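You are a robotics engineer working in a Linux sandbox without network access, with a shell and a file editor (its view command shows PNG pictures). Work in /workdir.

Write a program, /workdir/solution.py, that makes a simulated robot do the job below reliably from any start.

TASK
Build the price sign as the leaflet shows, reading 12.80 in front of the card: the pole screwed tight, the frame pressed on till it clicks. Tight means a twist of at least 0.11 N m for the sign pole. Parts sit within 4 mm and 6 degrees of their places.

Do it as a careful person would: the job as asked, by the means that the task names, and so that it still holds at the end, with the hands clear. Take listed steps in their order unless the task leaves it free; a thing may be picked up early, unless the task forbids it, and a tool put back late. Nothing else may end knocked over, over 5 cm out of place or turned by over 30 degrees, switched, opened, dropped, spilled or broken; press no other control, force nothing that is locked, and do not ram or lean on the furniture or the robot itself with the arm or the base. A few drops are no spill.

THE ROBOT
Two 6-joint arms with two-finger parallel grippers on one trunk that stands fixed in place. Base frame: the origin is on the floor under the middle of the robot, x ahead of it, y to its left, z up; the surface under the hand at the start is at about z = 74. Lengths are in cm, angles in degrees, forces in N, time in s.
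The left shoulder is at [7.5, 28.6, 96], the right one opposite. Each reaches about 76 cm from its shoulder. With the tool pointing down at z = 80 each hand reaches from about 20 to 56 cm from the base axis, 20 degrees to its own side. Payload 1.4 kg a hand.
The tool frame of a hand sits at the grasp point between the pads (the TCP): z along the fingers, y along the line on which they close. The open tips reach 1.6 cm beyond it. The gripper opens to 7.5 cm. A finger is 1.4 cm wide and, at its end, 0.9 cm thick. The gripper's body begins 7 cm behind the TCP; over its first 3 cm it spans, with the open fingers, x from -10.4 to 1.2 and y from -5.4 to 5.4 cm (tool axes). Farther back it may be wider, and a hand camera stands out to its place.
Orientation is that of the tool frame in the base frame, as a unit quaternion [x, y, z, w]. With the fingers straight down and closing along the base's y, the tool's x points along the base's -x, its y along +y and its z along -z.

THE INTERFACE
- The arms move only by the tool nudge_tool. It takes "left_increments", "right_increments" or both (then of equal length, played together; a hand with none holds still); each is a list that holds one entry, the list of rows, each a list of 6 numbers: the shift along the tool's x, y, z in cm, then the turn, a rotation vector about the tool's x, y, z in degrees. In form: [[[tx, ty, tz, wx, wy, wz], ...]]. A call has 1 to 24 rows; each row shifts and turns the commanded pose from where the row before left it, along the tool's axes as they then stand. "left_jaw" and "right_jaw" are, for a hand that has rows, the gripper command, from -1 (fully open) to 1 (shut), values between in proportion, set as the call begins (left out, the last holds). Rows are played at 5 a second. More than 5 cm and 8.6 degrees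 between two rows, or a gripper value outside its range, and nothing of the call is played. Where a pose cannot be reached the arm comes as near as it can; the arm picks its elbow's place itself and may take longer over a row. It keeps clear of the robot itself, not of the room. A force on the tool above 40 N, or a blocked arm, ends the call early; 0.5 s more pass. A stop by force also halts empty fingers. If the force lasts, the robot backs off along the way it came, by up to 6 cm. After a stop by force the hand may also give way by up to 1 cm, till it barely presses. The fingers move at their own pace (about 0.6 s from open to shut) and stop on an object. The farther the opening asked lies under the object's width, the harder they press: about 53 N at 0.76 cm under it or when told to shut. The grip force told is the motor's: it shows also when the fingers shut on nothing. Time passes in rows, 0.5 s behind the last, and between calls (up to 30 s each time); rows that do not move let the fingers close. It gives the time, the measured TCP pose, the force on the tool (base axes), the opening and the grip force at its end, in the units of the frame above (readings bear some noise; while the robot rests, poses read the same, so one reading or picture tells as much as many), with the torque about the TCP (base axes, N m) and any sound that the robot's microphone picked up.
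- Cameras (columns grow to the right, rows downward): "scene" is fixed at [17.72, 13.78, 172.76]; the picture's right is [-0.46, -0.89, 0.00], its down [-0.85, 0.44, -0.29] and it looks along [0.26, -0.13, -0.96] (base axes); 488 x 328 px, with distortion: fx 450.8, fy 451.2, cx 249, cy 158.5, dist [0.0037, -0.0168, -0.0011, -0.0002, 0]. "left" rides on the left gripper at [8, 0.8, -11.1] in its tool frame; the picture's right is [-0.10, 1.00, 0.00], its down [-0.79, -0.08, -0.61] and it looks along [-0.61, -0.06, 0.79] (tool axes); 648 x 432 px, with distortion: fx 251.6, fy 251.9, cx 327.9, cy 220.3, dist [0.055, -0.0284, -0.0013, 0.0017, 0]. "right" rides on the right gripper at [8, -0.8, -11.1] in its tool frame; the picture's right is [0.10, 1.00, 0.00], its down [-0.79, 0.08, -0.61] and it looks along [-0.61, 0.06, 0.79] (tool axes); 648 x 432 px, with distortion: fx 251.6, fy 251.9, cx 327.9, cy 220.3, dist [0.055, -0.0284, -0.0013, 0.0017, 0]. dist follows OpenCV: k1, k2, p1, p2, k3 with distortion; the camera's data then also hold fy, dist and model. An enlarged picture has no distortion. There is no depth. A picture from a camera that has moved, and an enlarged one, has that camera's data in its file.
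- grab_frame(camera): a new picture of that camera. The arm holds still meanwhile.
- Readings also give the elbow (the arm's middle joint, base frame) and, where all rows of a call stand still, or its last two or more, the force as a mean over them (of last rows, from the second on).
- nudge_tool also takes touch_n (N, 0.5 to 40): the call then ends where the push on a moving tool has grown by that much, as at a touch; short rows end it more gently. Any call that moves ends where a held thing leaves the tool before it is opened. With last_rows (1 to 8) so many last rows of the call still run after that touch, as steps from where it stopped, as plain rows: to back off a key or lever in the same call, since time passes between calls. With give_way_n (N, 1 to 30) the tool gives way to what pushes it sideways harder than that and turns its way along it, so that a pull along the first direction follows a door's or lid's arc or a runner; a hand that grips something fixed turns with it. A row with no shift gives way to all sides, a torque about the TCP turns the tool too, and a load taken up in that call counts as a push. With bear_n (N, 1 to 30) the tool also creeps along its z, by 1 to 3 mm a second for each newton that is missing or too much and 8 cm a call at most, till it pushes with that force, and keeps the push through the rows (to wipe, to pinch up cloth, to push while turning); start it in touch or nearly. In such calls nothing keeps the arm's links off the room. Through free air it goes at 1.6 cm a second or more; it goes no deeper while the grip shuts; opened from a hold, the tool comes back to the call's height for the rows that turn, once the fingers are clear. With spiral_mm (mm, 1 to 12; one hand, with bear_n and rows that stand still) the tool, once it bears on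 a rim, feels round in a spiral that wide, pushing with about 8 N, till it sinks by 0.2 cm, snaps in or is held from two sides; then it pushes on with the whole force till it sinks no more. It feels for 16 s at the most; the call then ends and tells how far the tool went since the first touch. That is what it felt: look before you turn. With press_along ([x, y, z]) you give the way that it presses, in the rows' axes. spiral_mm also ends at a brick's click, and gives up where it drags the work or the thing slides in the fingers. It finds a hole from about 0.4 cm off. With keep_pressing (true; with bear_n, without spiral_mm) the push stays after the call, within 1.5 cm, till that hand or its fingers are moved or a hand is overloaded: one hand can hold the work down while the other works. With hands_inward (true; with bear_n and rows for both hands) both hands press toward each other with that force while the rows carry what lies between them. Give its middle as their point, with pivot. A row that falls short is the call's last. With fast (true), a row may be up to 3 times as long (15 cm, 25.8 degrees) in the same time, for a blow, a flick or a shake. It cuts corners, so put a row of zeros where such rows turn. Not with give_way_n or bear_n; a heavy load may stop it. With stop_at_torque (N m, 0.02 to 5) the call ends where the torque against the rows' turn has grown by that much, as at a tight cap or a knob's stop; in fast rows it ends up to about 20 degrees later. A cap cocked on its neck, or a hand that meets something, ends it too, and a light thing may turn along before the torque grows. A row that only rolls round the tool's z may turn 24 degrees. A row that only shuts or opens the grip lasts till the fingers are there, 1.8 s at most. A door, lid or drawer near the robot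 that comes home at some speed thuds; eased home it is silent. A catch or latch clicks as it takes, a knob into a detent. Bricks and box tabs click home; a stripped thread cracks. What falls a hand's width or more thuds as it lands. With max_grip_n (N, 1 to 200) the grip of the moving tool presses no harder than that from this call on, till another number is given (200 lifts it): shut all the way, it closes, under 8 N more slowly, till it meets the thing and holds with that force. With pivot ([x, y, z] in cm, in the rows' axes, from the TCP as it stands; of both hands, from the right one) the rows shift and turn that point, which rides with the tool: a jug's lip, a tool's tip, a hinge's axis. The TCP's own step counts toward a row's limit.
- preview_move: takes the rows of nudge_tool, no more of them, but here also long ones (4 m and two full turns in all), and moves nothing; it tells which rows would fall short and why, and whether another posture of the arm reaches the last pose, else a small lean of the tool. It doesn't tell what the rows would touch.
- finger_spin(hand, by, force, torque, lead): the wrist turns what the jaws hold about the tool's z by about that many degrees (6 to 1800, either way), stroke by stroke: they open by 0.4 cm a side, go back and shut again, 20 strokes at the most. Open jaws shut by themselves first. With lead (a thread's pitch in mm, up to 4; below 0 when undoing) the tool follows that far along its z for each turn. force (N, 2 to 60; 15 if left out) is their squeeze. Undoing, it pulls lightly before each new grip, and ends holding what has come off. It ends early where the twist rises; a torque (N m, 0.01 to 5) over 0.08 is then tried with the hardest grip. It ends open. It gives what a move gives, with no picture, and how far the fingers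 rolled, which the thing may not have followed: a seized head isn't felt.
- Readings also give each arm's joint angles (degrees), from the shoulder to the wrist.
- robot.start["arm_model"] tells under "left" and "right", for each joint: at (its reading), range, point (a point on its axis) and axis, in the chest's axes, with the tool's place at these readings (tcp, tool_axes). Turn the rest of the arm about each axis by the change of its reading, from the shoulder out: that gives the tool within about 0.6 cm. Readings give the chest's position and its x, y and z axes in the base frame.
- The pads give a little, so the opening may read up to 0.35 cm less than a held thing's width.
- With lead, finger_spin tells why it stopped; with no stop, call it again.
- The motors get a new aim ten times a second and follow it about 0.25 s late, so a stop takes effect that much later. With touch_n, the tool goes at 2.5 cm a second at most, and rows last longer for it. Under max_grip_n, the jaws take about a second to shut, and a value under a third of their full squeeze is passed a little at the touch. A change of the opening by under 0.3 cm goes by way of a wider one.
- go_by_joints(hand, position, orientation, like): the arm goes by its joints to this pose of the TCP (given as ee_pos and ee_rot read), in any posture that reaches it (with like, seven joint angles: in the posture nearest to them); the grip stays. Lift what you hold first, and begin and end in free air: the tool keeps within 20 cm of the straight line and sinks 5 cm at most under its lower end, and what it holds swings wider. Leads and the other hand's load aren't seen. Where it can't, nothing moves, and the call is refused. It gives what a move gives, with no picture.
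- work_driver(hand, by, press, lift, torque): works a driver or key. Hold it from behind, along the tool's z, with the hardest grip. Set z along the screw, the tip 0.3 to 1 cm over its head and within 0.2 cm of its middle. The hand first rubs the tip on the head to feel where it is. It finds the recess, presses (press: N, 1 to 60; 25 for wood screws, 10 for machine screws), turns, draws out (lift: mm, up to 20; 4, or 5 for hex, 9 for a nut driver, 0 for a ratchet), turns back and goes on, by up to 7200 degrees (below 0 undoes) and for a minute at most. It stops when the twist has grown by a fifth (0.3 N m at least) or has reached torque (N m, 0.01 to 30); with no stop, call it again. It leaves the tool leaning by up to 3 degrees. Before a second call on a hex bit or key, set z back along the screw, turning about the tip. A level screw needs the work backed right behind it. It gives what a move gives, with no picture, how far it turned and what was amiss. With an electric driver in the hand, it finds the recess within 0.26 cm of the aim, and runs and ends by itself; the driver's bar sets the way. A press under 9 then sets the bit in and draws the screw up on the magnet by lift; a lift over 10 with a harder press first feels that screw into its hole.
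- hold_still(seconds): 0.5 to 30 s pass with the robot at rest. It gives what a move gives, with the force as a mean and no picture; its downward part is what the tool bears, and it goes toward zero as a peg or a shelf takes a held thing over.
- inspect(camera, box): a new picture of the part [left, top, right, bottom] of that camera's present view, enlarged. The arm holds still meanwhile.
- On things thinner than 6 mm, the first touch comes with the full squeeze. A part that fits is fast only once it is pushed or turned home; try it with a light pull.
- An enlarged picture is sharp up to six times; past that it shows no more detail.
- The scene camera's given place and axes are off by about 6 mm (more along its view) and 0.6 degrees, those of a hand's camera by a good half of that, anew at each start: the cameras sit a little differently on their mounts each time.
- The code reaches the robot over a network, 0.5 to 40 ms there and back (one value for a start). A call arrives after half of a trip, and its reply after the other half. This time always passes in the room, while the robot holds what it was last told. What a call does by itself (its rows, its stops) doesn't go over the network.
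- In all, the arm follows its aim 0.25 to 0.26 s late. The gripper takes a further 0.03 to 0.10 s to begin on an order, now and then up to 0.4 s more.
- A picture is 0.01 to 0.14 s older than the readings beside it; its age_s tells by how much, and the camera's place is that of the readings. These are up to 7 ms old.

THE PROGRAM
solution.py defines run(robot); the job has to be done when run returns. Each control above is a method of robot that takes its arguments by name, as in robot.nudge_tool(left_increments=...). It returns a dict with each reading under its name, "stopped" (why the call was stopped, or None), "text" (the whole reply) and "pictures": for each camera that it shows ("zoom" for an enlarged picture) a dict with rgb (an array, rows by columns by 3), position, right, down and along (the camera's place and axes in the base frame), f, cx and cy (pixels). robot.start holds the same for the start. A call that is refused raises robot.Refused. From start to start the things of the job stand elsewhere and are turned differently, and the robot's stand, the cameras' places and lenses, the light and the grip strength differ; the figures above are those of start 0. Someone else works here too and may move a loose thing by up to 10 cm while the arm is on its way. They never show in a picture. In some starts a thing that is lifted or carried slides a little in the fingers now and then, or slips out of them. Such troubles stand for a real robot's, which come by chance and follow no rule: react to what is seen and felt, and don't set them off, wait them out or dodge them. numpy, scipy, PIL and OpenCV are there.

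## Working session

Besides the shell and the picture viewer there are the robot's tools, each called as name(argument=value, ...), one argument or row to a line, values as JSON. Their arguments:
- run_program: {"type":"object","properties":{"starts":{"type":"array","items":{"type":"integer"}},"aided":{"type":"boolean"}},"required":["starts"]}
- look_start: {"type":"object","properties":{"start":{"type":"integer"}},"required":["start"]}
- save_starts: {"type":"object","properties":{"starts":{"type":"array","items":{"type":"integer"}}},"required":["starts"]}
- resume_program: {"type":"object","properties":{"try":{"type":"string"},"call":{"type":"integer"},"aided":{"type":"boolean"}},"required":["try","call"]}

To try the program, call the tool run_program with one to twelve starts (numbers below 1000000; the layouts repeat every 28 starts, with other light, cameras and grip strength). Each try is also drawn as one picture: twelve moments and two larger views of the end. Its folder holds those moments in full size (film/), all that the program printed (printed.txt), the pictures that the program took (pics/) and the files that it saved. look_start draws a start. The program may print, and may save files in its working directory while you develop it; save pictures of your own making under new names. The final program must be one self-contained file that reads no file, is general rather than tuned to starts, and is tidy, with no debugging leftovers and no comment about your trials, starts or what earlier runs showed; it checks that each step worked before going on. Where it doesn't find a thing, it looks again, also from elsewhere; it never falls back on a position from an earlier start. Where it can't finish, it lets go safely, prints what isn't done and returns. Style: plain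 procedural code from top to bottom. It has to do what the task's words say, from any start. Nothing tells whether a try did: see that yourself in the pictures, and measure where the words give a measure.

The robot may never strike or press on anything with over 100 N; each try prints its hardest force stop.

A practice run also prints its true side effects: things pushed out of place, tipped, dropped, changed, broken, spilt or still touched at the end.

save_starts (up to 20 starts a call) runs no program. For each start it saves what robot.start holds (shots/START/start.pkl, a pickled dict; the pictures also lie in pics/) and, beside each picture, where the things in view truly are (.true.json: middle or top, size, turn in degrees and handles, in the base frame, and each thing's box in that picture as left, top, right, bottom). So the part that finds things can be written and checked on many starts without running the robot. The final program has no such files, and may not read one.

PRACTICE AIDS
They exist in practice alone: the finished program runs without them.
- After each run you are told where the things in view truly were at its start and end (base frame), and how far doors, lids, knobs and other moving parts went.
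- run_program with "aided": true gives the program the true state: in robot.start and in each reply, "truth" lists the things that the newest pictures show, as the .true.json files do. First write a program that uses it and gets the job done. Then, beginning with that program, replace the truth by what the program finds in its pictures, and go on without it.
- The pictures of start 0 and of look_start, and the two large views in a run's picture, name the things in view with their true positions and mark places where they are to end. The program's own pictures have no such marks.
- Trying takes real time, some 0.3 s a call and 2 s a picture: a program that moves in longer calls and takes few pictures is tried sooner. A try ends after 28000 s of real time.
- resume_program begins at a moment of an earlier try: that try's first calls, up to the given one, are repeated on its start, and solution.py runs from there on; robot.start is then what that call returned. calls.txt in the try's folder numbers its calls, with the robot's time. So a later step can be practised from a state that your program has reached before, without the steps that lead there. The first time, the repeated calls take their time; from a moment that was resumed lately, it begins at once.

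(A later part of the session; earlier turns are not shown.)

```bash
cd /workdir && md5sum solution.py final_c.py && wc -l solution.py && grep -nE "open\(|pickle|imwrite|truth|\.json" solution.py | head
```

```text
8d9cb495a1dabfc15df750940b723335  solution.py
8d9cb495a1dabfc15df750940b723335  final_c.py
1776 solution.py
```

run_program(
  starts=[161,162,163,164,165,166,167,168,169,170,171,172],
  aided=false,
)

```text
start 161: the program ran to its end; ended at 620 s after 493 calls; force stops 0; side effects: none; picture: runs/048_start161/film.png
truly, at the start (base frame, cm): number one tile middle [29.8, -25.3, 77.6], turned -95.0 degrees; number two tile middle [22.4, -27.3, 77.6], turned -95.0 degrees; number eight tile middle [23.6, -11.8, 77.6], turned -95.0 degrees; number zero tile middle [30.6, -14.9, 77.6], turned -95.0 degrees; rice wine card middle [42.9, -20.4, 80.5], turned -102.0 degrees; sign pole middle [22.2, 17.4, 80.4], turned -90.0 degrees; number frame middle [31.7, 17.4, 78.2], turned -90.0 degrees; number nine tile middle [30.2, -20.1, 77.6], turned -95.0 degrees; sign foot middle [33.1, 0.5, 75.6], turned -90.0 degrees; card holder middle [43.0, -20.4, 75.2], turned -102.0 degrees; number five tile middle [22.8, -22.2, 77.6], turned -95.0 degrees; peg board middle [27.2, 17.4, 75.2], turned -90.0 degrees; tile holder middle [26.6, -19.8, 75.0], turned -95.0 degrees; number three tile middle [23.2, -17.0, 77.6], turned -95.0 degrees; display hook middle [24.4, -50.1, 78.7], turned -90.0 degrees; leaflet middle [61.7, -41.5, 87.3], turned -90.0 degrees
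truly, at the end (base frame, cm): number one tile middle [32.2, 7.1, 91.1], turned -90.0 degrees; number two tile middle [32.2, 3.2, 91.1], turned -89.0 degrees; number eight tile middle [32.4, -2.0, 91.1], turned -89.0 degrees; number zero tile middle [32.4, -5.9, 91.1], turned -90.0 degrees; rice wine card middle [34.1, 0.6, 94.0], turned -89.0 degrees; sign pole middle [33.0, 0.6, 81.3], turned 40.0 degrees; number frame middle [33.0, 0.6, 88.1], turned -89.0 degrees; number nine tile middle [30.0, -20.1, 77.6], turned -94.0 degrees; number five tile middle [22.7, -22.2, 77.6], turned -94.0 degrees; display hook middle [24.4, -50.1, 78.7], turned -90.0 degrees; tile holder middle [26.5, -19.8, 75.0], turned -94.0 degrees; number three tile middle [23.0, -17.0, 77.6], turned -94.0 degrees; card holder middle [43.0, -20.4, 75.2], turned -102.0 degrees; peg board middle [27.2, 17.4, 75.2], turned -90.0 degrees; display hook middle [24.4, -55.5, 78.7], turned -90.0 degrees; hook holder middle [26.4, -55.5, 76.8], turned -90.0 degrees
The sign is built.

start 162: the program ran to its end; ended at 863 s after 702 calls; force stops 0; side effects: none; picture: runs/048_start162/film.png
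truly, at the start (base frame, cm): number one tile middle [35.1, -28.7, 77.6], turned -103.0 degrees; number two tile middle [27.5, -29.6, 77.6], turned -103.0 degrees; number eight tile middle [31.0, -14.4, 77.6], turned -103.0 degrees; number zero tile middle [37.4, -18.5, 77.6], turned -103.0 degrees; rice wine card middle [46.8, -21.9, 80.5], turned -106.0 degrees; sign pole middle [33.4, 18.2, 80.4], turned -100.0 degrees; number frame middle [47.5, 14.4, 76.5], turned 115.0 degrees; number nine tile middle [36.2, -23.6, 77.6], turned -103.0 degrees; number five tile middle [28.6, -24.5, 77.6], turned -103.0 degrees; number three tile middle [29.8, -19.5, 77.6], turned -103.0 degrees; sign foot middle [38.1, 0.5, 75.6], turned -90.0 degrees; tile holder middle [32.7, -22.8, 75.0], turned -103.0 degrees; card holder middle [46.9, -21.9, 75.2], turned -106.0 degrees; peg board middle [38.4, 17.3, 75.2], turned -100.0 degrees; display hook middle [29.4, -50.1, 78.7], turned -90.0 degrees; display hook middle [29.4, -55.5, 78.7], turned -90.0 degrees
truly, at the end (base frame, cm): number one tile middle [33.6, 8.9, 91.1], turned -89.0 degrees; number two tile middle [33.7, 5.0, 91.1], turned -89.0 degrees; number eight tile middle [33.8, -0.2, 91.1], turned -89.0 degrees; number zero tile middle [33.9, -4.1, 91.1], turned -89.0 degrees; rice wine card middle [35.7, 2.4, 94.0], turned -89.0 degrees; sign pole middle [34.5, 2.4, 81.3], turned -53.0 degrees; number frame middle [34.5, 2.4, 88.1], turned -89.0 degrees; number five tile middle [28.6, -24.6, 77.6], turned -103.0 degrees; number nine tile middle [36.2, -23.6, 77.6], turned -103.0 degrees; number three tile middle [29.8, -19.5, 77.6], turned -103.0 degrees; tile holder middle [32.7, -22.8, 75.0], turned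 -103.0 degrees; display hook middle [29.4, -50.1, 78.7], turned -90.0 degrees; card holder middle [46.8, -21.9, 75.2], turned -106.0 degrees; peg board middle [38.3, 17.3, 75.2], turned -100.0 degrees; display hook middle [29.4, -55.5, 78.7], turned -90.0 degrees; hook holder middle [31.4, -55.5, 76.8], turned -90.0 degrees
The sign is built.

start 163: the program ran to its end; ended at 798 s after 602 calls; force stops 0; side effects: none; picture: runs/048_start163/film.png
truly, at the start (base frame, cm): number one tile middle [45.8, -21.8, 77.6], turned -113.0 degrees; number two tile middle [38.1, -21.4, 77.6], turned -113.0 degrees; number eight tile middle [44.2, -7.0, 77.6], turned -113.0 degrees; number zero tile middle [49.8, -12.2, 77.6], turned -113.0 degrees; rice wine card middle [57.5, -22.2, 80.5], turned -89.0 degrees; sign pole middle [44.5, 22.9, 80.4], turned -69.0 degrees; number frame middle [53.3, 26.4, 78.2], turned -69.0 degrees; sign foot middle [48.1, 5.5, 75.6], turned -90.0 degrees; display hook middle [39.4, -50.5, 78.7], turned -90.0 degrees; display hook middle [39.4, -45.1, 78.7], turned -90.0 degrees; display hook middle [39.5, -55.9, 78.7], turned -90.0 degrees; peg board middle [49.1, 24.7, 75.2], turned -69.0 degrees; hook holder middle [41.4, -50.5, 76.8], turned -90.0 degrees; number three tile middle [42.2, -11.8, 77.6], turned -113.0 degrees; chalk box middle [37.6, -68.5, 79.3], turned -95.0 degrees; number five tile middle [40.2, -16.6, 77.6], turned -113.0 degrees
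truly, at the end (base frame, cm): number one tile middle [40.1, 15.5, 91.1], turned -90.0 degrees; number two tile middle [40.1, 11.7, 91.1], turned -90.0 degrees; number eight tile middle [40.1, 6.5, 91.1], turned -90.0 degrees; number zero tile middle [40.0, 2.5, 91.1], turned -91.0 degrees; rice wine card middle [42.0, 9.0, 94.0], turned -90.0 degrees; sign pole middle [40.8, 9.0, 81.3], turned 8.0 degrees; number frame middle [40.8, 9.0, 88.1], turned -90.0 degrees; number five tile middle [40.1, -16.6, 77.6], turned -113.0 degrees; number three tile middle [42.1, -11.8, 77.6], turned -113.0 degrees; number nine tile middle [47.7, -17.0, 77.6], turned -113.0 degrees; tile holder middle [44.4, -15.6, 75.0], turned -113.0 degrees; display hook middle [39.4, -45.1, 78.7], turned -90.0 degrees; folded t-shirt middle [34.0, 67.0, 77.1], turned -89.0 degrees; peg board middle [49.1, 24.7, 75.2], turned -69.0 degrees; folded t-shirt middle [35.0, 67.4, 75.0], turned -91.0 degrees; display hook middle [39.4, -50.5, 78.7], turned -90.0 degrees
The sign is built.

start 164: the program ran to its end; ended at 767 s after 603 calls; force stops 0; side effects: none; picture: runs/048_start164/film.png
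truly, at the start (base frame, cm): number one tile middle [31.5, -21.0, 77.6], turned -85.0 degrees; number two tile middle [24.5, -24.2, 77.6], turned -85.0 degrees; number eight tile middle [23.2, -8.7, 77.6], turned -85.0 degrees; number zero tile middle [30.6, -10.7, 77.6], turned -85.0 degrees; rice wine card middle [41.6, -16.5, 80.5], turned -97.0 degrees; sign pole middle [21.8, 24.0, 80.4], turned -88.0 degrees; number frame middle [33.6, 25.9, 78.2], turned -52.0 degrees; number nine tile middle [31.0, -15.9, 77.6], turned -85.0 degrees; sign foot middle [33.1, 5.5, 75.6], turned -90.0 degrees; number three tile middle [23.6, -13.9, 77.6], turned -85.0 degrees; number five tile middle [24.1, -19.0, 77.6], turned -85.0 degrees; tile holder middle [27.4, -16.2, 75.0], turned -85.0 degrees; card holder middle [41.7, -16.5, 75.2], turned -97.0 degrees; peg board middle [26.8, 24.3, 75.2], turned -88.0 degrees; leaflet middle [59.7, 12.8, 87.3], turned -96.0 degrees; display hook middle [24.4, -45.1, 78.7], turned -90.0 degrees
truly, at the end (base frame, cm): number one tile middle [32.2, 12.0, 91.1], turned -89.0 degrees; number two tile middle [32.3, 8.1, 91.1], turned -88.0 degrees; number eight tile middle [32.4, 2.9, 91.1], turned -89.0 degrees; number zero tile middle [32.5, -1.0, 91.1], turned -89.0 degrees; rice wine card middle [33.9, 5.5, 94.0], turned -88.0 degrees; sign pole middle [33.1, 5.5, 81.3], turned -103.0 degrees; number frame middle [33.1, 5.5, 88.1], turned -88.0 degrees; number five tile middle [24.1, -19.1, 77.6], turned -85.0 degrees; number nine tile middle [31.0, -15.9, 77.6], turned -85.0 degrees; number three tile middle [23.6, -13.9, 77.6], turned -85.0 degrees; tile holder middle [27.4, -16.2, 75.0], turned -85.0 degrees; display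 hook middle [24.4, -45.1, 78.7], turned -90.0 degrees; peg board middle [26.8, 24.3, 75.2], turned -88.0 degrees; card holder middle [41.5, -16.5, 75.2], turned -97.0 degrees; display hook middle [24.4, -50.5, 78.7], turned -90.0 degrees; hook holder middle [26.4, -50.5, 76.8], turned -90.0 degrees
The sign is built.

start 165: the program ran to its end; ended at 689 s after 570 calls; force stops 0; side effects: none; picture: runs/048_start165/film.png
truly, at the start (base frame, cm): number one tile middle [33.6, -25.7, 77.6], turned -86.0 degrees; number two tile middle [26.6, -28.9, 77.6], turned -86.0 degrees; number eight tile middle [25.4, -13.3, 77.6], turned -86.0 degrees; number zero tile middle [32.8, -15.4, 77.6], turned -86.0 degrees; rice wine card middle [48.3, -20.5, 80.5], turned -88.0 degrees; sign pole middle [29.8, 24.1, 80.4], turned -96.0 degrees; number frame middle [49.3, 21.7, 75.5], turned -101.0 degrees; number nine tile middle [33.2, -20.6, 77.6], turned -86.0 degrees; number three tile middle [25.8, -18.5, 77.6], turned -86.0 degrees; number five tile middle [26.2, -23.7, 77.6], turned -86.0 degrees; tile holder middle [29.6, -20.8, 75.0], turned -86.0 degrees; sign foot middle [38.1, 0.5, 75.6], turned -90.0 degrees; card holder middle [48.4, -20.5, 75.2], turned -88.0 degrees; peg board middle [34.8, 23.6, 75.2], turned -96.0 degrees; display hook middle [29.4, -50.1, 78.7], turned -90.0 degrees; display hook middle [29.4, -55.5, 78.7], turned -90.0 degrees
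truly, at the end (base frame, cm): number one tile middle [37.4, 7.0, 91.1], turned -90.0 degrees; number two tile middle [37.4, 3.1, 91.1], turned -90.0 degrees; number eight tile middle [37.4, -2.0, 91.1], turned -91.0 degrees; number zero tile middle [37.4, -6.0, 91.1], turned -91.0 degrees; rice wine card middle [39.0, 0.5, 94.0], turned -90.0 degrees; sign pole middle [38.1, 0.6, 81.3], turned -90.0 degrees; number frame middle [38.1, 0.6, 88.1], turned -90.0 degrees; number five tile middle [26.1, -23.7, 77.6], turned -86.0 degrees; number nine tile middle [33.1, -20.6, 77.6], turned -86.0 degrees; number three tile middle [25.8, -18.5, 77.6], turned -86.0 degrees; peg board middle [34.7, 22.9, 75.2], turned -93.0 degrees; tile holder middle [29.5, -20.8, 75.0], turned -86.0 degrees; display hook middle [29.4, -50.1, 78.7], turned -90.0 degrees; display hook middle [29.4, -55.5, 78.7], turned -90.0 degrees; card holder middle [48.5, -20.5, 75.2], turned -88.0 degrees; hook holder middle [31.4, -55.5, 76.8], turned -90.0 degrees
The sign is built.

start 166: the program ran to its end; ended at 784 s after 630 calls; force stops 0; side effects: none; picture: runs/048_start166/film.png
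truly, at the start (base frame, cm): number one tile middle [51.9, -35.5, 77.6], turned -88.0 degrees; number two tile middle [44.8, -38.3, 77.6], turned -88.0 degrees; number eight tile middle [44.2, -22.8, 77.6], turned -88.0 degrees; number zero tile middle [51.5, -25.1, 77.6], turned -88.0 degrees; rice wine card middle [60.5, -22.4, 80.5], turned -87.0 degrees; sign pole middle [50.4, 13.6, 80.4], turned -88.0 degrees; number frame middle [59.9, 14.0, 78.2], turned -88.0 degrees; number three tile middle [44.4, -28.0, 77.6], turned -88.0 degrees; number five tile middle [44.6, -33.1, 77.6], turned -88.0 degrees; folded t-shirt middle [34.0, 57.0, 77.1], turned -89.0 degrees; number nine tile middle [51.7, -30.3, 77.6], turned -88.0 degrees; tile holder middle [48.1, -30.4, 75.0], turned -88.0 degrees; display hook middle [39.4, -55.1, 78.7], turned -90.0 degrees; card holder middle [60.6, -22.4, 75.2], turned -87.0 degrees; sign foot middle [48.1, -4.5, 75.6], turned -90.0 degrees; display hook middle [39.4, -60.5, 78.7], turned -90.0 degrees
truly, at the end (base frame, cm): number one tile middle [32.1, 10.3, 91.1], turned -88.0 degrees; number two tile middle [32.3, 6.4, 91.1], turned -88.0 degrees; number eight tile middle [32.4, 1.2, 91.1], turned -88.0 degrees; number zero tile middle [32.6, -2.8, 91.1], turned -89.0 degrees; rice wine card middle [34.4, 3.9, 94.0], turned -88.0 degrees; sign pole middle [33.1, 3.8, 81.3], turned -105.0 degrees; number frame middle [33.1, 3.8, 88.1], turned -88.0 degrees; number three tile middle [44.6, -27.9, 77.6], turned -88.0 degrees; number five tile middle [44.7, -33.2, 77.6], turned -88.0 degrees; tile holder middle [48.2, -30.4, 75.0], turned -88.0 degrees; number nine tile middle [51.9, -30.3, 77.6], turned -88.0 degrees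; folded t-shirt middle [34.0, 57.0, 77.1], turned -89.0 degrees; folded t-shirt middle [35.0, 57.4, 75.0], turned -91.0 degrees; display hook middle [39.4, -55.1, 78.7], turned -90.0 degrees; card holder middle [61.2, -22.5, 75.2], turned -100.0 degrees; display hook middle [39.4, -60.5, 78.7], turned -90.0 degrees
The sign is built.

start 167: the program ran to its end; ended at 789 s after 640 calls; force stops 0; side effects: none; picture: runs/048_start167/film.png
truly, at the start (base frame, cm): number one tile middle [41.6, -14.8, 77.6], turned -92.0 degrees; number two tile middle [34.3, -17.2, 77.6], turned -92.0 degrees; number eight tile middle [34.8, -1.6, 77.6], turned -92.0 degrees; number zero tile middle [41.9, -4.4, 77.6], turned -92.0 degrees; rice wine card middle [55.1, -15.7, 80.5], turned -96.0 degrees; sign pole middle [46.2, 33.2, 80.4], turned -121.0 degrees; number frame middle [53.6, 26.7, 78.2], turned 29.0 degrees; number five tile middle [34.5, -12.0, 77.6], turned -92.0 degrees; number nine tile middle [41.7, -9.6, 77.6], turned -92.0 degrees; number three tile middle [34.6, -6.8, 77.6], turned -92.0 degrees; tile holder middle [38.1, -9.5, 75.0], turned -92.0 degrees; display hook middle [39.4, -40.1, 78.7], turned -90.0 degrees; card holder middle [55.2, -15.7, 75.2], turned -96.0 degrees; sign foot middle [48.1, 10.5, 75.6], turned -90.0 degrees; display hook middle [39.4, -45.5, 78.7], turned -90.0 degrees; hook holder middle [41.4, -45.5, 76.8], turned -90.0 degrees
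truly, at the end (base frame, cm): number one tile middle [44.2, 16.8, 91.1], turned -88.0 degrees; number two tile middle [44.3, 12.9, 91.1], turned -88.0 degrees; number eight tile middle [44.6, 7.7, 91.1], turned -89.0 degrees; number zero tile middle [44.7, 3.8, 91.1], turned -89.0 degrees; rice wine card middle [46.3, 10.3, 94.0], turned -88.0 degrees; sign pole middle [45.2, 10.4, 81.3], turned -58.0 degrees; number frame middle [45.2, 10.4, 88.1], turned -88.0 degrees; number five tile middle [34.4, -12.0, 77.6], turned -92.0 degrees; number three tile middle [34.5, -6.8, 77.6], turned -92.0 degrees; number nine tile middle [41.7, -9.6, 77.6], turned -92.0 degrees; tile holder middle [38.1, -9.5, 75.0], turned -92.0 degrees; display hook middle [39.4, -40.1, 78.7], turned -90.0 degrees; display hook middle [39.4, -45.5, 78.7], turned -90.0 degrees; peg board middle [50.5, 30.7, 75.2], turned -121.0 degrees; card holder middle [55.2, -15.7, 75.2], turned -96.0 degrees; hook holder middle [41.4, -45.5, 76.8], turned -90.0 degrees
The sign is built.

start 168: the program ran to its end; ended at 661 s after 523 calls; force stops 0; side effects: none; picture: runs/048_start168/film.png
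truly, at the start (base frame, cm): number one tile middle [40.9, -19.6, 77.6], turned -94.0 degrees; number two tile middle [33.6, -21.7, 77.6], turned -94.0 degrees; number eight tile middle [34.7, -6.1, 77.6], turned -94.0 degrees; number zero tile middle [41.7, -9.2, 77.6], turned -94.0 degrees; rice wine card middle [48.8, -16.7, 80.5], turned -94.0 degrees; sign pole middle [35.7, 26.3, 80.4], turned -87.0 degrees; number frame middle [50.5, 27.6, 77.0], turned 111.0 degrees; number five tile middle [34.0, -16.5, 77.6], turned -94.0 degrees; number three tile middle [34.3, -11.3, 77.6], turned -94.0 degrees; number nine tile middle [41.3, -14.4, 77.6], turned -94.0 degrees; tile holder middle [37.7, -14.2, 75.0], turned -94.0 degrees; card holder middle [48.9, -16.7, 75.2], turned -94.0 degrees; folded t-shirt middle [29.0, 67.0, 77.1], turned -89.0 degrees; folded t-shirt middle [30.0, 67.4, 75.0], turned -91.0 degrees; peg board middle [40.7, 26.6, 75.2], turned -87.0 degrees; sign foot middle [43.1, 5.5, 75.6], turned -90.0 degrees
truly, at the end (base frame, cm): number one tile middle [42.4, 12.1, 91.1], turned -90.0 degrees; number two tile middle [42.4, 8.2, 91.1], turned -90.0 degrees; number eight tile middle [42.4, 2.9, 91.1], turned -91.0 degrees; number zero tile middle [42.3, -1.0, 91.1], turned -91.0 degrees; rice wine card middle [44.1, 5.5, 94.0], turned -91.0 degrees; sign pole middle [43.1, 5.6, 81.3], turned -48.0 degrees; number frame middle [43.1, 5.6, 88.1], turned -90.0 degrees; number five tile middle [34.1, -16.5, 77.6], turned -94.0 degrees; number three tile middle [34.4, -11.4, 77.6], turned -94.0 degrees; number nine tile middle [41.4, -14.4, 77.6], turned -94.0 degrees; display hook middle [34.4, -45.1, 78.7], turned -90.0 degrees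; tile holder middle [37.8, -14.2, 75.0], turned -94.0 degrees; peg board middle [40.7, 26.6, 75.2], turned -87.0 degrees; display hook middle [34.4, -50.5, 78.7], turned -90.0 degrees; card holder middle [48.9, -16.7, 75.2], turned -94.0 degrees; hook holder middle [36.4, -50.5, 76.8], turned -90.0 degrees
The sign is built.

start 169: the program ran to its end; ended at 777 s after 627 calls; force stops 0; side effects: none; picture: runs/048_start169/film.png
truly, at the start (base frame, cm): number one tile middle [29.7, -20.8, 77.6], turned -106.0 degrees; number two tile middle [22.1, -21.3, 77.6], turned -106.0 degrees; number eight tile middle [26.4, -6.3, 77.6], turned -106.0 degrees; number zero tile middle [32.6, -10.8, 77.6], turned -106.0 degrees; rice wine card middle [43.0, -22.3, 80.5], turned -86.0 degrees; sign pole middle [22.3, 21.7, 80.4], turned -75.0 degrees; number frame middle [36.2, 27.2, 77.0], turned 140.0 degrees; number nine tile middle [31.2, -15.8, 77.6], turned -106.0 degrees; sign foot middle [33.1, 5.5, 75.6], turned -90.0 degrees; number five tile middle [23.5, -16.3, 77.6], turned -106.0 degrees; number three tile middle [25.0, -11.3, 77.6], turned -106.0 degrees; card holder middle [43.1, -22.3, 75.2], turned -86.0 degrees; tile holder middle [27.7, -14.8, 75.0], turned -106.0 degrees; peg board middle [27.1, 23.0, 75.2], turned -75.0 degrees; leaflet middle [59.4, 11.9, 87.3], turned -94.0 degrees; display hook middle [24.4, -45.1, 78.7], turned -90.0 degrees
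truly, at the end (base frame, cm): number one tile middle [32.4, 12.0, 91.1], turned -91.0 degrees; number two tile middle [32.4, 8.1, 91.1], turned -90.0 degrees; number eight tile middle [32.3, 2.9, 91.1], turned -91.0 degrees; number zero tile middle [32.3, -1.0, 91.1], turned -90.0 degrees; rice wine card middle [34.0, 5.4, 94.0], turned -91.0 degrees; sign pole middle [33.1, 5.5, 81.3], turned -84.0 degrees; number frame middle [33.1, 5.5, 88.1], turned -90.0 degrees; number nine tile middle [31.1, -15.7, 77.6], turned -106.0 degrees; number five tile middle [23.5, -16.3, 77.6], turned -106.0 degrees; card holder middle [43.1, -22.3, 75.2], turned -86.0 degrees; display hook middle [24.4, -45.1, 78.7], turned -90.0 degrees; tile holder middle [27.7, -14.8, 75.0], turned -106.0 degrees; number three tile middle [24.9, -11.3, 77.6], turned -106.0 degrees; peg board middle [27.1, 23.0, 75.2], turned -74.0 degrees; display hook middle [24.4, -50.5, 78.7], turned -90.0 degrees; hook holder middle [26.4, -50.5, 76.8], turned -90.0 degrees
The sign is built.

start 170: the program ran to its end; ended at 703 s after 545 calls; force stops 0; side effects: none; picture: runs/048_start170/film.png
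truly, at the start (base frame, cm): number one tile middle [38.9, -19.2, 77.6], turned -75.0 degrees; number two tile middle [32.6, -23.6, 77.6], turned -75.0 degrees; number eight tile middle [28.6, -8.5, 77.6], turned -75.0 degrees; number zero tile middle [36.2, -9.1, 77.6], turned -75.0 degrees; rice wine card middle [50.9, -8.3, 80.5], turned -87.0 degrees; sign pole middle [29.3, 27.3, 80.4], turned -78.0 degrees; number frame middle [43.3, 29.9, 76.6], turned 135.0 degrees; number three tile middle [29.9, -13.5, 77.6], turned -75.0 degrees; number five tile middle [31.3, -18.5, 77.6], turned -75.0 degrees; number nine tile middle [37.6, -14.2, 77.6], turned -75.0 degrees; tile holder middle [34.1, -15.1, 75.0], turned -75.0 degrees; sign foot middle [38.1, 10.5, 75.6], turned -90.0 degrees; peg board middle [34.2, 28.4, 75.2], turned -78.0 degrees; card holder middle [51.0, -8.3, 75.2], turned -87.0 degrees; display hook middle [29.4, -40.1, 78.7], turned -90.0 degrees; display hook middle [29.4, -45.5, 78.7], turned -90.0 degrees
truly, at the end (base frame, cm): number one tile middle [37.3, 17.0, 91.1], turned -90.0 degrees; number two tile middle [37.3, 13.1, 91.1], turned -89.0 degrees; number eight tile middle [37.4, 7.9, 91.1], turned -90.0 degrees; number zero tile middle [37.5, 3.9, 91.1], turned -90.0 degrees; rice wine card middle [39.4, 10.5, 94.0], turned -89.0 degrees; sign pole middle [38.1, 10.5, 81.3], turned -70.0 degrees; number frame middle [38.1, 10.5, 88.1], turned -89.0 degrees; number five tile middle [31.3, -18.5, 77.6], turned -75.0 degrees; number three tile middle [29.9, -13.5, 77.6], turned -75.0 degrees; number nine tile middle [37.6, -14.2, 77.6], turned -75.0 degrees; tile holder middle [34.1, -15.1, 75.0], turned -75.0 degrees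; display hook middle [29.4, -40.1, 78.7], turned -90.0 degrees; peg board middle [34.2, 28.4, 75.2], turned -78.0 degrees; display hook middle [29.4, -45.5, 78.7], turned -90.0 degrees; hook holder middle [31.4, -45.5, 76.8], turned -90.0 degrees; card holder middle [51.0, -8.3, 75.2], turned -87.0 degrees
The sign is built.

start 171: the program ran to its end; ended at 698 s after 567 calls; force stops 0; side effects: none; picture: runs/048_start171/film.png
truly, at the start (base frame, cm): number one tile middle [42.5, -18.4, 77.6], turned -120.0 degrees; number two tile middle [34.9, -17.0, 77.6], turned -120.0 degrees; number eight tile middle [42.8, -3.5, 77.6], turned -120.0 degrees; number zero tile middle [47.7, -9.4, 77.6], turned -120.0 degrees; rice wine card middle [57.7, -16.8, 80.5], turned -100.0 degrees; sign pole middle [44.4, 27.7, 80.4], turned -91.0 degrees; number frame middle [57.0, 27.4, 78.2], turned -127.0 degrees; display hook middle [39.4, -50.9, 78.7], turned -90.0 degrees; display hook middle [39.4, -45.5, 78.7], turned -90.0 degrees; chalk box middle [37.6, -63.5, 79.3], turned -95.0 degrees; display hook middle [39.4, -40.1, 78.7], turned -90.0 degrees; hook holder middle [41.4, -45.5, 76.8], turned -90.0 degrees; paper clip box middle [38.6, -72.5, 78.4], turned -87.0 degrees; counter rack middle [56.9, -65.5, 83.5], turned -90.0 degrees; folded t-shirt middle [34.0, 72.0, 77.1], turned -89.0 degrees; crayon box middle [39.1, -81.5, 79.7], turned -84.0 degrees
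truly, at the end (base frame, cm): number one tile middle [37.5, 19.0, 91.1], turned -89.0 degrees; number two tile middle [37.7, 15.1, 91.1], turned -89.0 degrees; number eight tile middle [37.8, 9.8, 91.1], turned -89.0 degrees; number zero tile middle [37.9, 5.9, 91.1], turned -89.0 degrees; rice wine card middle [39.3, 12.4, 94.0], turned -89.0 degrees; sign pole middle [38.4, 12.5, 81.3], turned -19.0 degrees; number frame middle [38.4, 12.5, 88.1], turned -88.0 degrees; number five tile middle [37.5, -12.5, 77.6], turned -120.0 degrees; number nine tile middle [45.1, -13.9, 77.6], turned -120.0 degrees; number three tile middle [40.2, -8.0, 77.6], turned -120.0 degrees; tile holder middle [42.0, -12.1, 75.0], turned -120.0 degrees; display hook middle [39.4, -40.1, 78.7], turned -90.0 degrees; display hook middle [39.4, -45.5, 78.7], turned -90.0 degrees; folded t-shirt middle [34.0, 72.0, 77.1], turned -89.0 degrees; peg board middle [49.4, 27.6, 75.2], turned -91.0 degrees; card holder middle [57.7, -16.8, 75.2], turned -100.0 degrees
The sign is built.

start 172: the program ran to its end; ended at 748 s after 595 calls; force stops 0; side effects: none; picture: runs/048_start172/film.png
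truly, at the start (base frame, cm): number one tile middle [42.3, -19.8, 77.6], turned -84.0 degrees; number two tile middle [35.4, -23.2, 77.6], turned -84.0 degrees; number eight tile middle [33.8, -7.7, 77.6], turned -84.0 degrees; number zero tile middle [41.2, -9.5, 77.6], turned -84.0 degrees; rice wine card middle [48.9, -14.2, 80.5], turned -89.0 degrees; sign pole middle [30.4, 31.8, 80.4], turned -96.0 degrees; number frame middle [39.8, 30.8, 78.2], turned -96.0 degrees; display hook middle [29.4, -45.5, 78.7], turned -90.0 degrees; display hook middle [29.4, -50.9, 78.7], turned -90.0 degrees; display hook middle [29.4, -40.1, 78.7], turned -90.0 degrees; sign foot middle [38.1, 10.5, 75.6], turned -90.0 degrees; hook holder middle [31.4, -45.5, 76.8], turned -90.0 degrees; chalk box middle [27.6, -63.5, 79.3], turned -95.0 degrees; peg board middle [35.3, 31.3, 75.2], turned -96.0 degrees; number three tile middle [34.3, -12.9, 77.6], turned -84.0 degrees; number nine tile middle [41.7, -14.7, 77.6], turned -84.0 degrees
truly, at the end (base frame, cm): number one tile middle [37.3, 17.0, 91.1], turned -89.0 degrees; number two tile middle [37.3, 13.1, 91.1], turned -90.0 degrees; number eight tile middle [37.4, 7.9, 91.1], turned -89.0 degrees; number zero tile middle [37.5, 4.0, 91.1], turned -89.0 degrees; rice wine card middle [39.0, 10.5, 94.0], turned -89.0 degrees; sign pole middle [38.1, 10.5, 81.3], turned -36.0 degrees; number frame middle [38.1, 10.5, 88.1], turned -89.0 degrees; number five tile middle [35.0, -18.0, 77.6], turned -83.0 degrees; number three tile middle [34.4, -12.9, 77.6], turned -83.0 degrees; number nine tile middle [41.8, -14.6, 77.6], turned -83.0 degrees; tile holder middle [38.3, -15.1, 75.0], turned -83.0 degrees; display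 hook middle [29.4, -40.1, 78.7], turned -90.0 degrees; peg board middle [35.4, 31.3, 75.2], turned -96.0 degrees; display hook middle [29.4, -45.5, 78.7], turned -90.0 degrees; card holder middle [49.0, -14.2, 75.2], turned -89.0 degrees; hook holder middle [31.4, -45.5, 76.8], turned -90.0 degrees
The sign is built.
```

View /workdir/runs/048_start166/film.png

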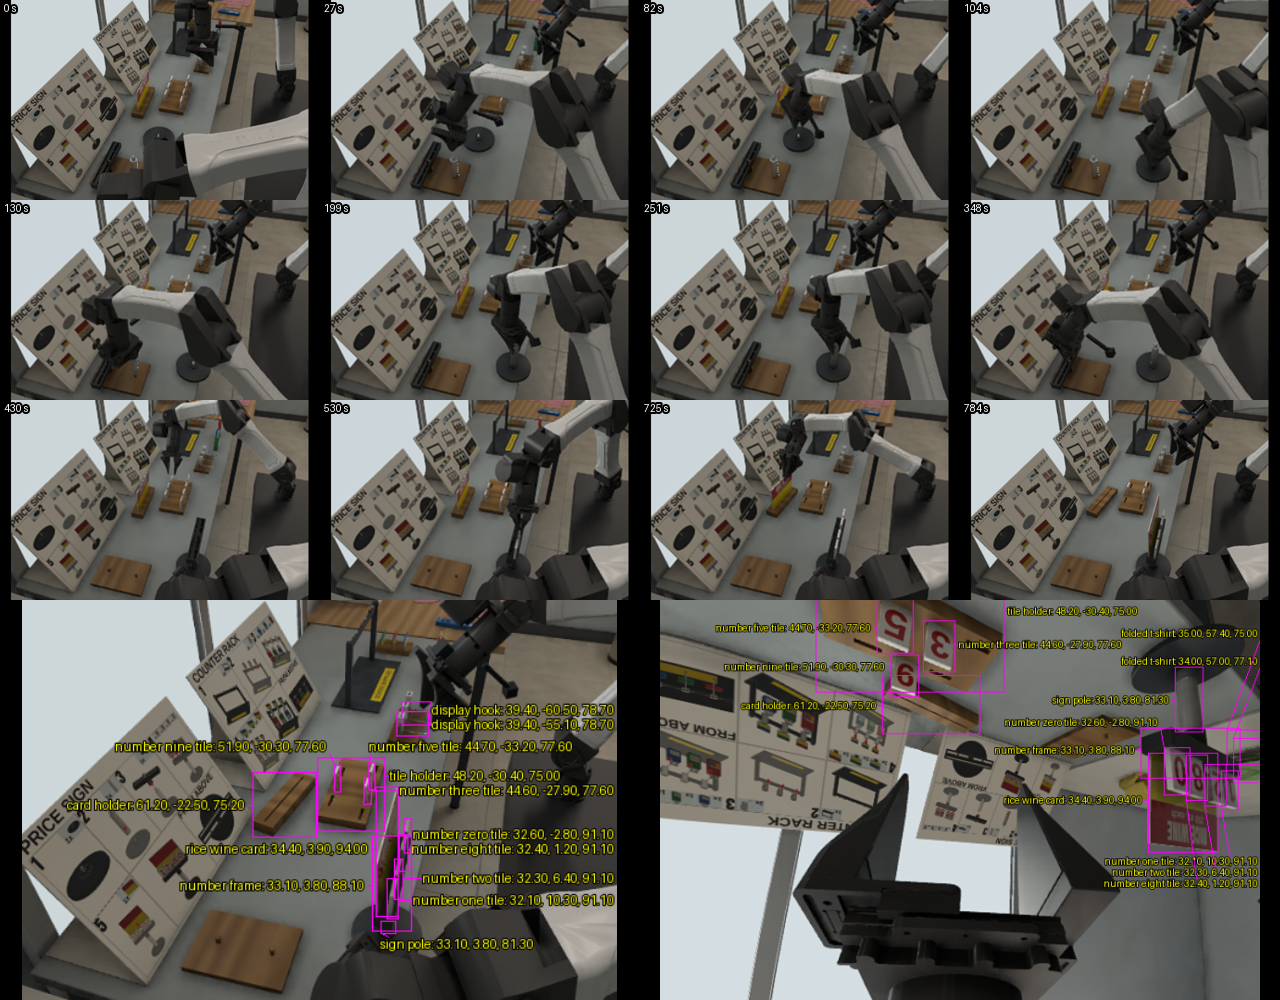

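run_program(
  starts=[173,174,175,176],
  aided=false,
)

```text
start 173: the program ran to its end; ended at 638 s after 488 calls; force stops 0; side effects: none; picture: runs/049_start173/film.png
truly, at the start (base frame, cm): number one tile middle [32.6, -18.6, 77.6], turned -94.0 degrees; number two tile middle [25.3, -20.7, 77.6], turned -94.0 degrees; number eight tile middle [26.4, -5.2, 77.6], turned -94.0 degrees; number zero tile middle [33.4, -8.2, 77.6], turned -94.0 degrees; rice wine card middle [42.5, -12.9, 80.5], turned -103.0 degrees; sign pole middle [24.4, 28.1, 80.4], turned -124.0 degrees; number frame middle [32.1, 22.7, 78.2], turned -125.0 degrees; display hook middle [24.4, -45.1, 78.7], turned -90.0 degrees; sign foot middle [33.1, 5.5, 75.6], turned -90.0 degrees; number five tile middle [25.6, -15.5, 77.6], turned -94.0 degrees; peg board middle [28.5, 25.2, 75.2], turned -125.0 degrees; number nine tile middle [33.0, -13.4, 77.6], turned -94.0 degrees; display hook middle [24.4, -50.5, 78.7], turned -90.0 degrees; number three tile middle [26.0, -10.3, 77.6], turned -94.0 degrees; tile holder middle [29.4, -13.2, 75.0], turned -94.0 degrees; card holder middle [42.6, -12.9, 75.2], turned -103.0 degrees
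truly, at the end (base frame, cm): number one tile middle [32.3, 12.0, 91.1], turned -90.0 degrees; number two tile middle [32.3, 8.1, 91.1], turned -90.0 degrees; number eight tile middle [32.4, 2.9, 91.1], turned -90.0 degrees; number zero tile middle [32.4, -1.1, 91.1], turned -90.0 degrees; rice wine card middle [34.2, 5.6, 94.0], turned -90.0 degrees; sign pole middle [33.1, 5.5, 81.3], turned -125.0 degrees; number frame middle [33.1, 5.5, 88.1], turned -90.0 degrees; number five tile middle [25.6, -15.5, 77.6], turned -94.0 degrees; number nine tile middle [33.0, -13.4, 77.6], turned -94.0 degrees; display hook middle [24.4, -45.1, 78.7], turned -90.0 degrees; number three tile middle [26.0, -10.4, 77.6], turned -94.0 degrees; tile holder middle [29.4, -13.2, 75.0], turned -94.0 degrees; peg board middle [28.4, 25.3, 75.2], turned -125.0 degrees; card holder middle [42.6, -12.9, 75.2], turned -103.0 degrees; display hook middle [24.4, -50.5, 78.7], turned -90.0 degrees; hook holder middle [26.4, -50.5, 76.8], turned -90.0 degrees
The sign is built.

start 174: the program ran to its end; ended at 848 s after 644 calls; force stops 0; side effects: none; picture: runs/049_start174/film.png
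truly, at the start (base frame, cm): number one tile middle [53.3, -18.7, 77.6], turned -94.0 degrees; number two tile middle [45.9, -20.8, 77.6], turned -94.0 degrees; number eight tile middle [47.1, -5.2, 77.6], turned -94.0 degrees; number zero tile middle [54.1, -8.4, 77.6], turned -94.0 degrees; rice wine card middle [62.7, -12.7, 80.5], turned -84.0 degrees; sign pole middle [41.8, 24.7, 80.4], turned -103.0 degrees; number frame middle [57.4, 20.5, 76.4], turned -170.0 degrees; peg board middle [46.7, 23.6, 75.2], turned -103.0 degrees; sign foot middle [53.1, 5.5, 75.6], turned -90.0 degrees; display hook middle [44.4, -45.1, 78.7], turned -90.0 degrees; display hook middle [44.4, -50.5, 78.7], turned -90.0 degrees; display hook middle [44.5, -55.9, 78.7], turned -90.0 degrees; number three tile middle [46.7, -10.4, 77.6], turned -94.0 degrees; hook holder middle [46.4, -50.5, 76.8], turned -90.0 degrees; chalk box middle [42.6, -68.5, 79.3], turned -95.0 degrees; number five tile middle [46.3, -15.6, 77.6], turned -94.0 degrees
truly, at the end (base frame, cm): number one tile middle [40.4, 16.1, 91.1], turned -89.0 degrees; number two tile middle [40.4, 12.2, 91.1], turned -90.0 degrees; number eight tile middle [40.5, 7.0, 91.1], turned -90.0 degrees; number zero tile middle [40.6, 3.1, 91.1], turned -89.0 degrees; rice wine card middle [42.1, 9.6, 94.0], turned -89.0 degrees; sign pole middle [41.2, 9.6, 81.3], turned 10.0 degrees; number frame middle [41.2, 9.6, 88.1], turned -89.0 degrees; number five tile middle [46.3, -15.6, 77.6], turned -94.0 degrees; number three tile middle [46.7, -10.4, 77.6], turned -94.0 degrees; tile holder middle [50.1, -13.3, 75.0], turned -94.0 degrees; number nine tile middle [53.7, -13.5, 77.6], turned -94.0 degrees; display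 hook middle [44.4, -45.1, 78.7], turned -90.0 degrees; folded t-shirt middle [39.0, 67.0, 77.1], turned -89.0 degrees; peg board middle [46.7, 23.6, 75.2], turned -103.0 degrees; folded t-shirt middle [40.0, 67.5, 75.0], turned -91.0 degrees; display hook middle [44.4, -50.5, 78.7], turned -90.0 degrees
The sign is built.

start 175: the program ran to its end; ended at 708 s after 522 calls; force stops 0; side effects: none; picture: runs/049_start175/film.png
truly, at the start (base frame, cm): number one tile middle [47.3, -31.1, 77.6], turned -109.0 degrees; number two tile middle [39.6, -31.2, 77.6], turned -109.0 degrees; number eight tile middle [44.6, -16.5, 77.6], turned -109.0 degrees; number zero tile middle [50.6, -21.2, 77.6], turned -109.0 degrees; rice wine card middle [60.4, -15.7, 80.5], turned -85.0 degrees; sign pole middle [38.7, 18.4, 80.4], turned -92.0 degrees; number frame middle [51.2, 17.9, 78.2], turned -10.0 degrees; number five tile middle [41.3, -26.3, 77.6], turned -109.0 degrees; number three tile middle [43.0, -21.4, 77.6], turned -109.0 degrees; tile holder middle [45.5, -25.0, 75.0], turned -109.0 degrees; number nine tile middle [48.9, -26.2, 77.6], turned -109.0 degrees; folded t-shirt middle [34.0, 62.0, 77.1], turned -89.0 degrees; folded t-shirt middle [35.0, 62.4, 75.0], turned -91.0 degrees; display hook middle [39.4, -50.1, 78.7], turned -90.0 degrees; sign foot middle [48.1, 0.5, 75.6], turned -90.0 degrees; card holder middle [60.5, -15.7, 75.2], turned -85.0 degrees
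truly, at the end (base frame, cm): number one tile middle [37.5, 10.8, 91.1], turned -90.0 degrees; number two tile middle [37.5, 6.9, 91.1], turned -89.0 degrees; number eight tile middle [37.6, 1.6, 91.1], turned -90.0 degrees; number zero tile middle [37.6, -2.3, 91.1], turned -90.0 degrees; rice wine card middle [39.1, 4.3, 94.0], turned -89.0 degrees; sign pole middle [38.3, 4.3, 81.3], turned -15.0 degrees; number frame middle [38.3, 4.3, 88.1], turned -89.0 degrees; number five tile middle [41.2, -26.3, 77.6], turned -108.0 degrees; number three tile middle [42.9, -21.4, 77.6], turned -108.0 degrees; number nine tile middle [48.9, -26.1, 77.6], turned -108.0 degrees; tile holder middle [45.5, -25.0, 75.0], turned -108.0 degrees; display hook middle [39.4, -50.1, 78.7], turned -90.0 degrees; folded t-shirt middle [34.0, 62.0, 77.1], turned -89.0 degrees; peg board middle [43.7, 18.3, 75.2], turned -92.0 degrees; folded t-shirt middle [35.0, 62.4, 75.0], turned -91.0 degrees; display hook middle [39.4, -55.5, 78.7], turned -90.0 degrees
The sign is built.

start 176: the program ran to its end; ended at 669 s after 533 calls; force stops 0; side effects: none; picture: runs/049_start176/film.png
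truly, at the start (base frame, cm): number one tile middle [38.8, -30.8, 77.6], turned -98.0 degrees; number two tile middle [31.3, -32.4, 77.6], turned -98.0 degrees; number eight tile middle [33.5, -16.9, 77.6], turned -98.0 degrees; number zero tile middle [40.2, -20.5, 77.6], turned -98.0 degrees; rice wine card middle [49.0, -26.6, 80.5], turned -94.0 degrees; sign pole middle [33.8, 16.9, 80.4], turned -112.0 degrees; number frame middle [45.3, 10.6, 78.2], turned -43.0 degrees; number three tile middle [32.7, -22.1, 77.6], turned -98.0 degrees; number five tile middle [32.0, -27.2, 77.6], turned -98.0 degrees; number nine tile middle [39.5, -25.6, 77.6], turned -98.0 degrees; sign foot middle [38.1, -4.5, 75.6], turned -90.0 degrees; peg board middle [38.5, 15.0, 75.2], turned -112.0 degrees; tile holder middle [36.0, -25.2, 75.0], turned -98.0 degrees; card holder middle [49.0, -26.6, 75.2], turned -94.0 degrees; display hook middle [29.4, -55.1, 78.7], turned -90.0 degrees; leaflet middle [66.1, 3.3, 87.3], turned -87.0 degrees
truly, at the end (base frame, cm): number one tile middle [34.0, 5.5, 91.1], turned -89.0 degrees; number two tile middle [34.1, 1.6, 91.1], turned -90.0 degrees; number eight tile middle [34.2, -3.6, 91.1], turned -90.0 degrees; number zero tile middle [34.2, -7.5, 91.1], turned -90.0 degrees; rice wine card middle [35.9, -1.0, 94.0], turned -89.0 degrees; sign pole middle [34.9, -1.0, 81.3], turned -39.0 degrees; number frame middle [34.9, -1.0, 88.1], turned -89.0 degrees; number five tile middle [32.1, -27.2, 77.6], turned -98.0 degrees; number nine tile middle [39.5, -25.6, 77.6], turned -98.0 degrees; number three tile middle [32.8, -22.1, 77.6], turned -98.0 degrees; tile holder middle [36.0, -25.2, 75.0], turned -98.0 degrees;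 display hook middle [29.4, -55.1, 78.7], turned -90.0 degrees; card holder middle [49.0, -26.6, 75.2], turned -94.0 degrees; peg board middle [38.5, 15.0, 75.2], turned -112.0 degrees; display hook middle [29.4, -60.5, 78.7], turned -90.0 degrees; folded t-shirt middle [24.0, 57.0, 77.1], turned -89.0 degrees
The sign is built.
```

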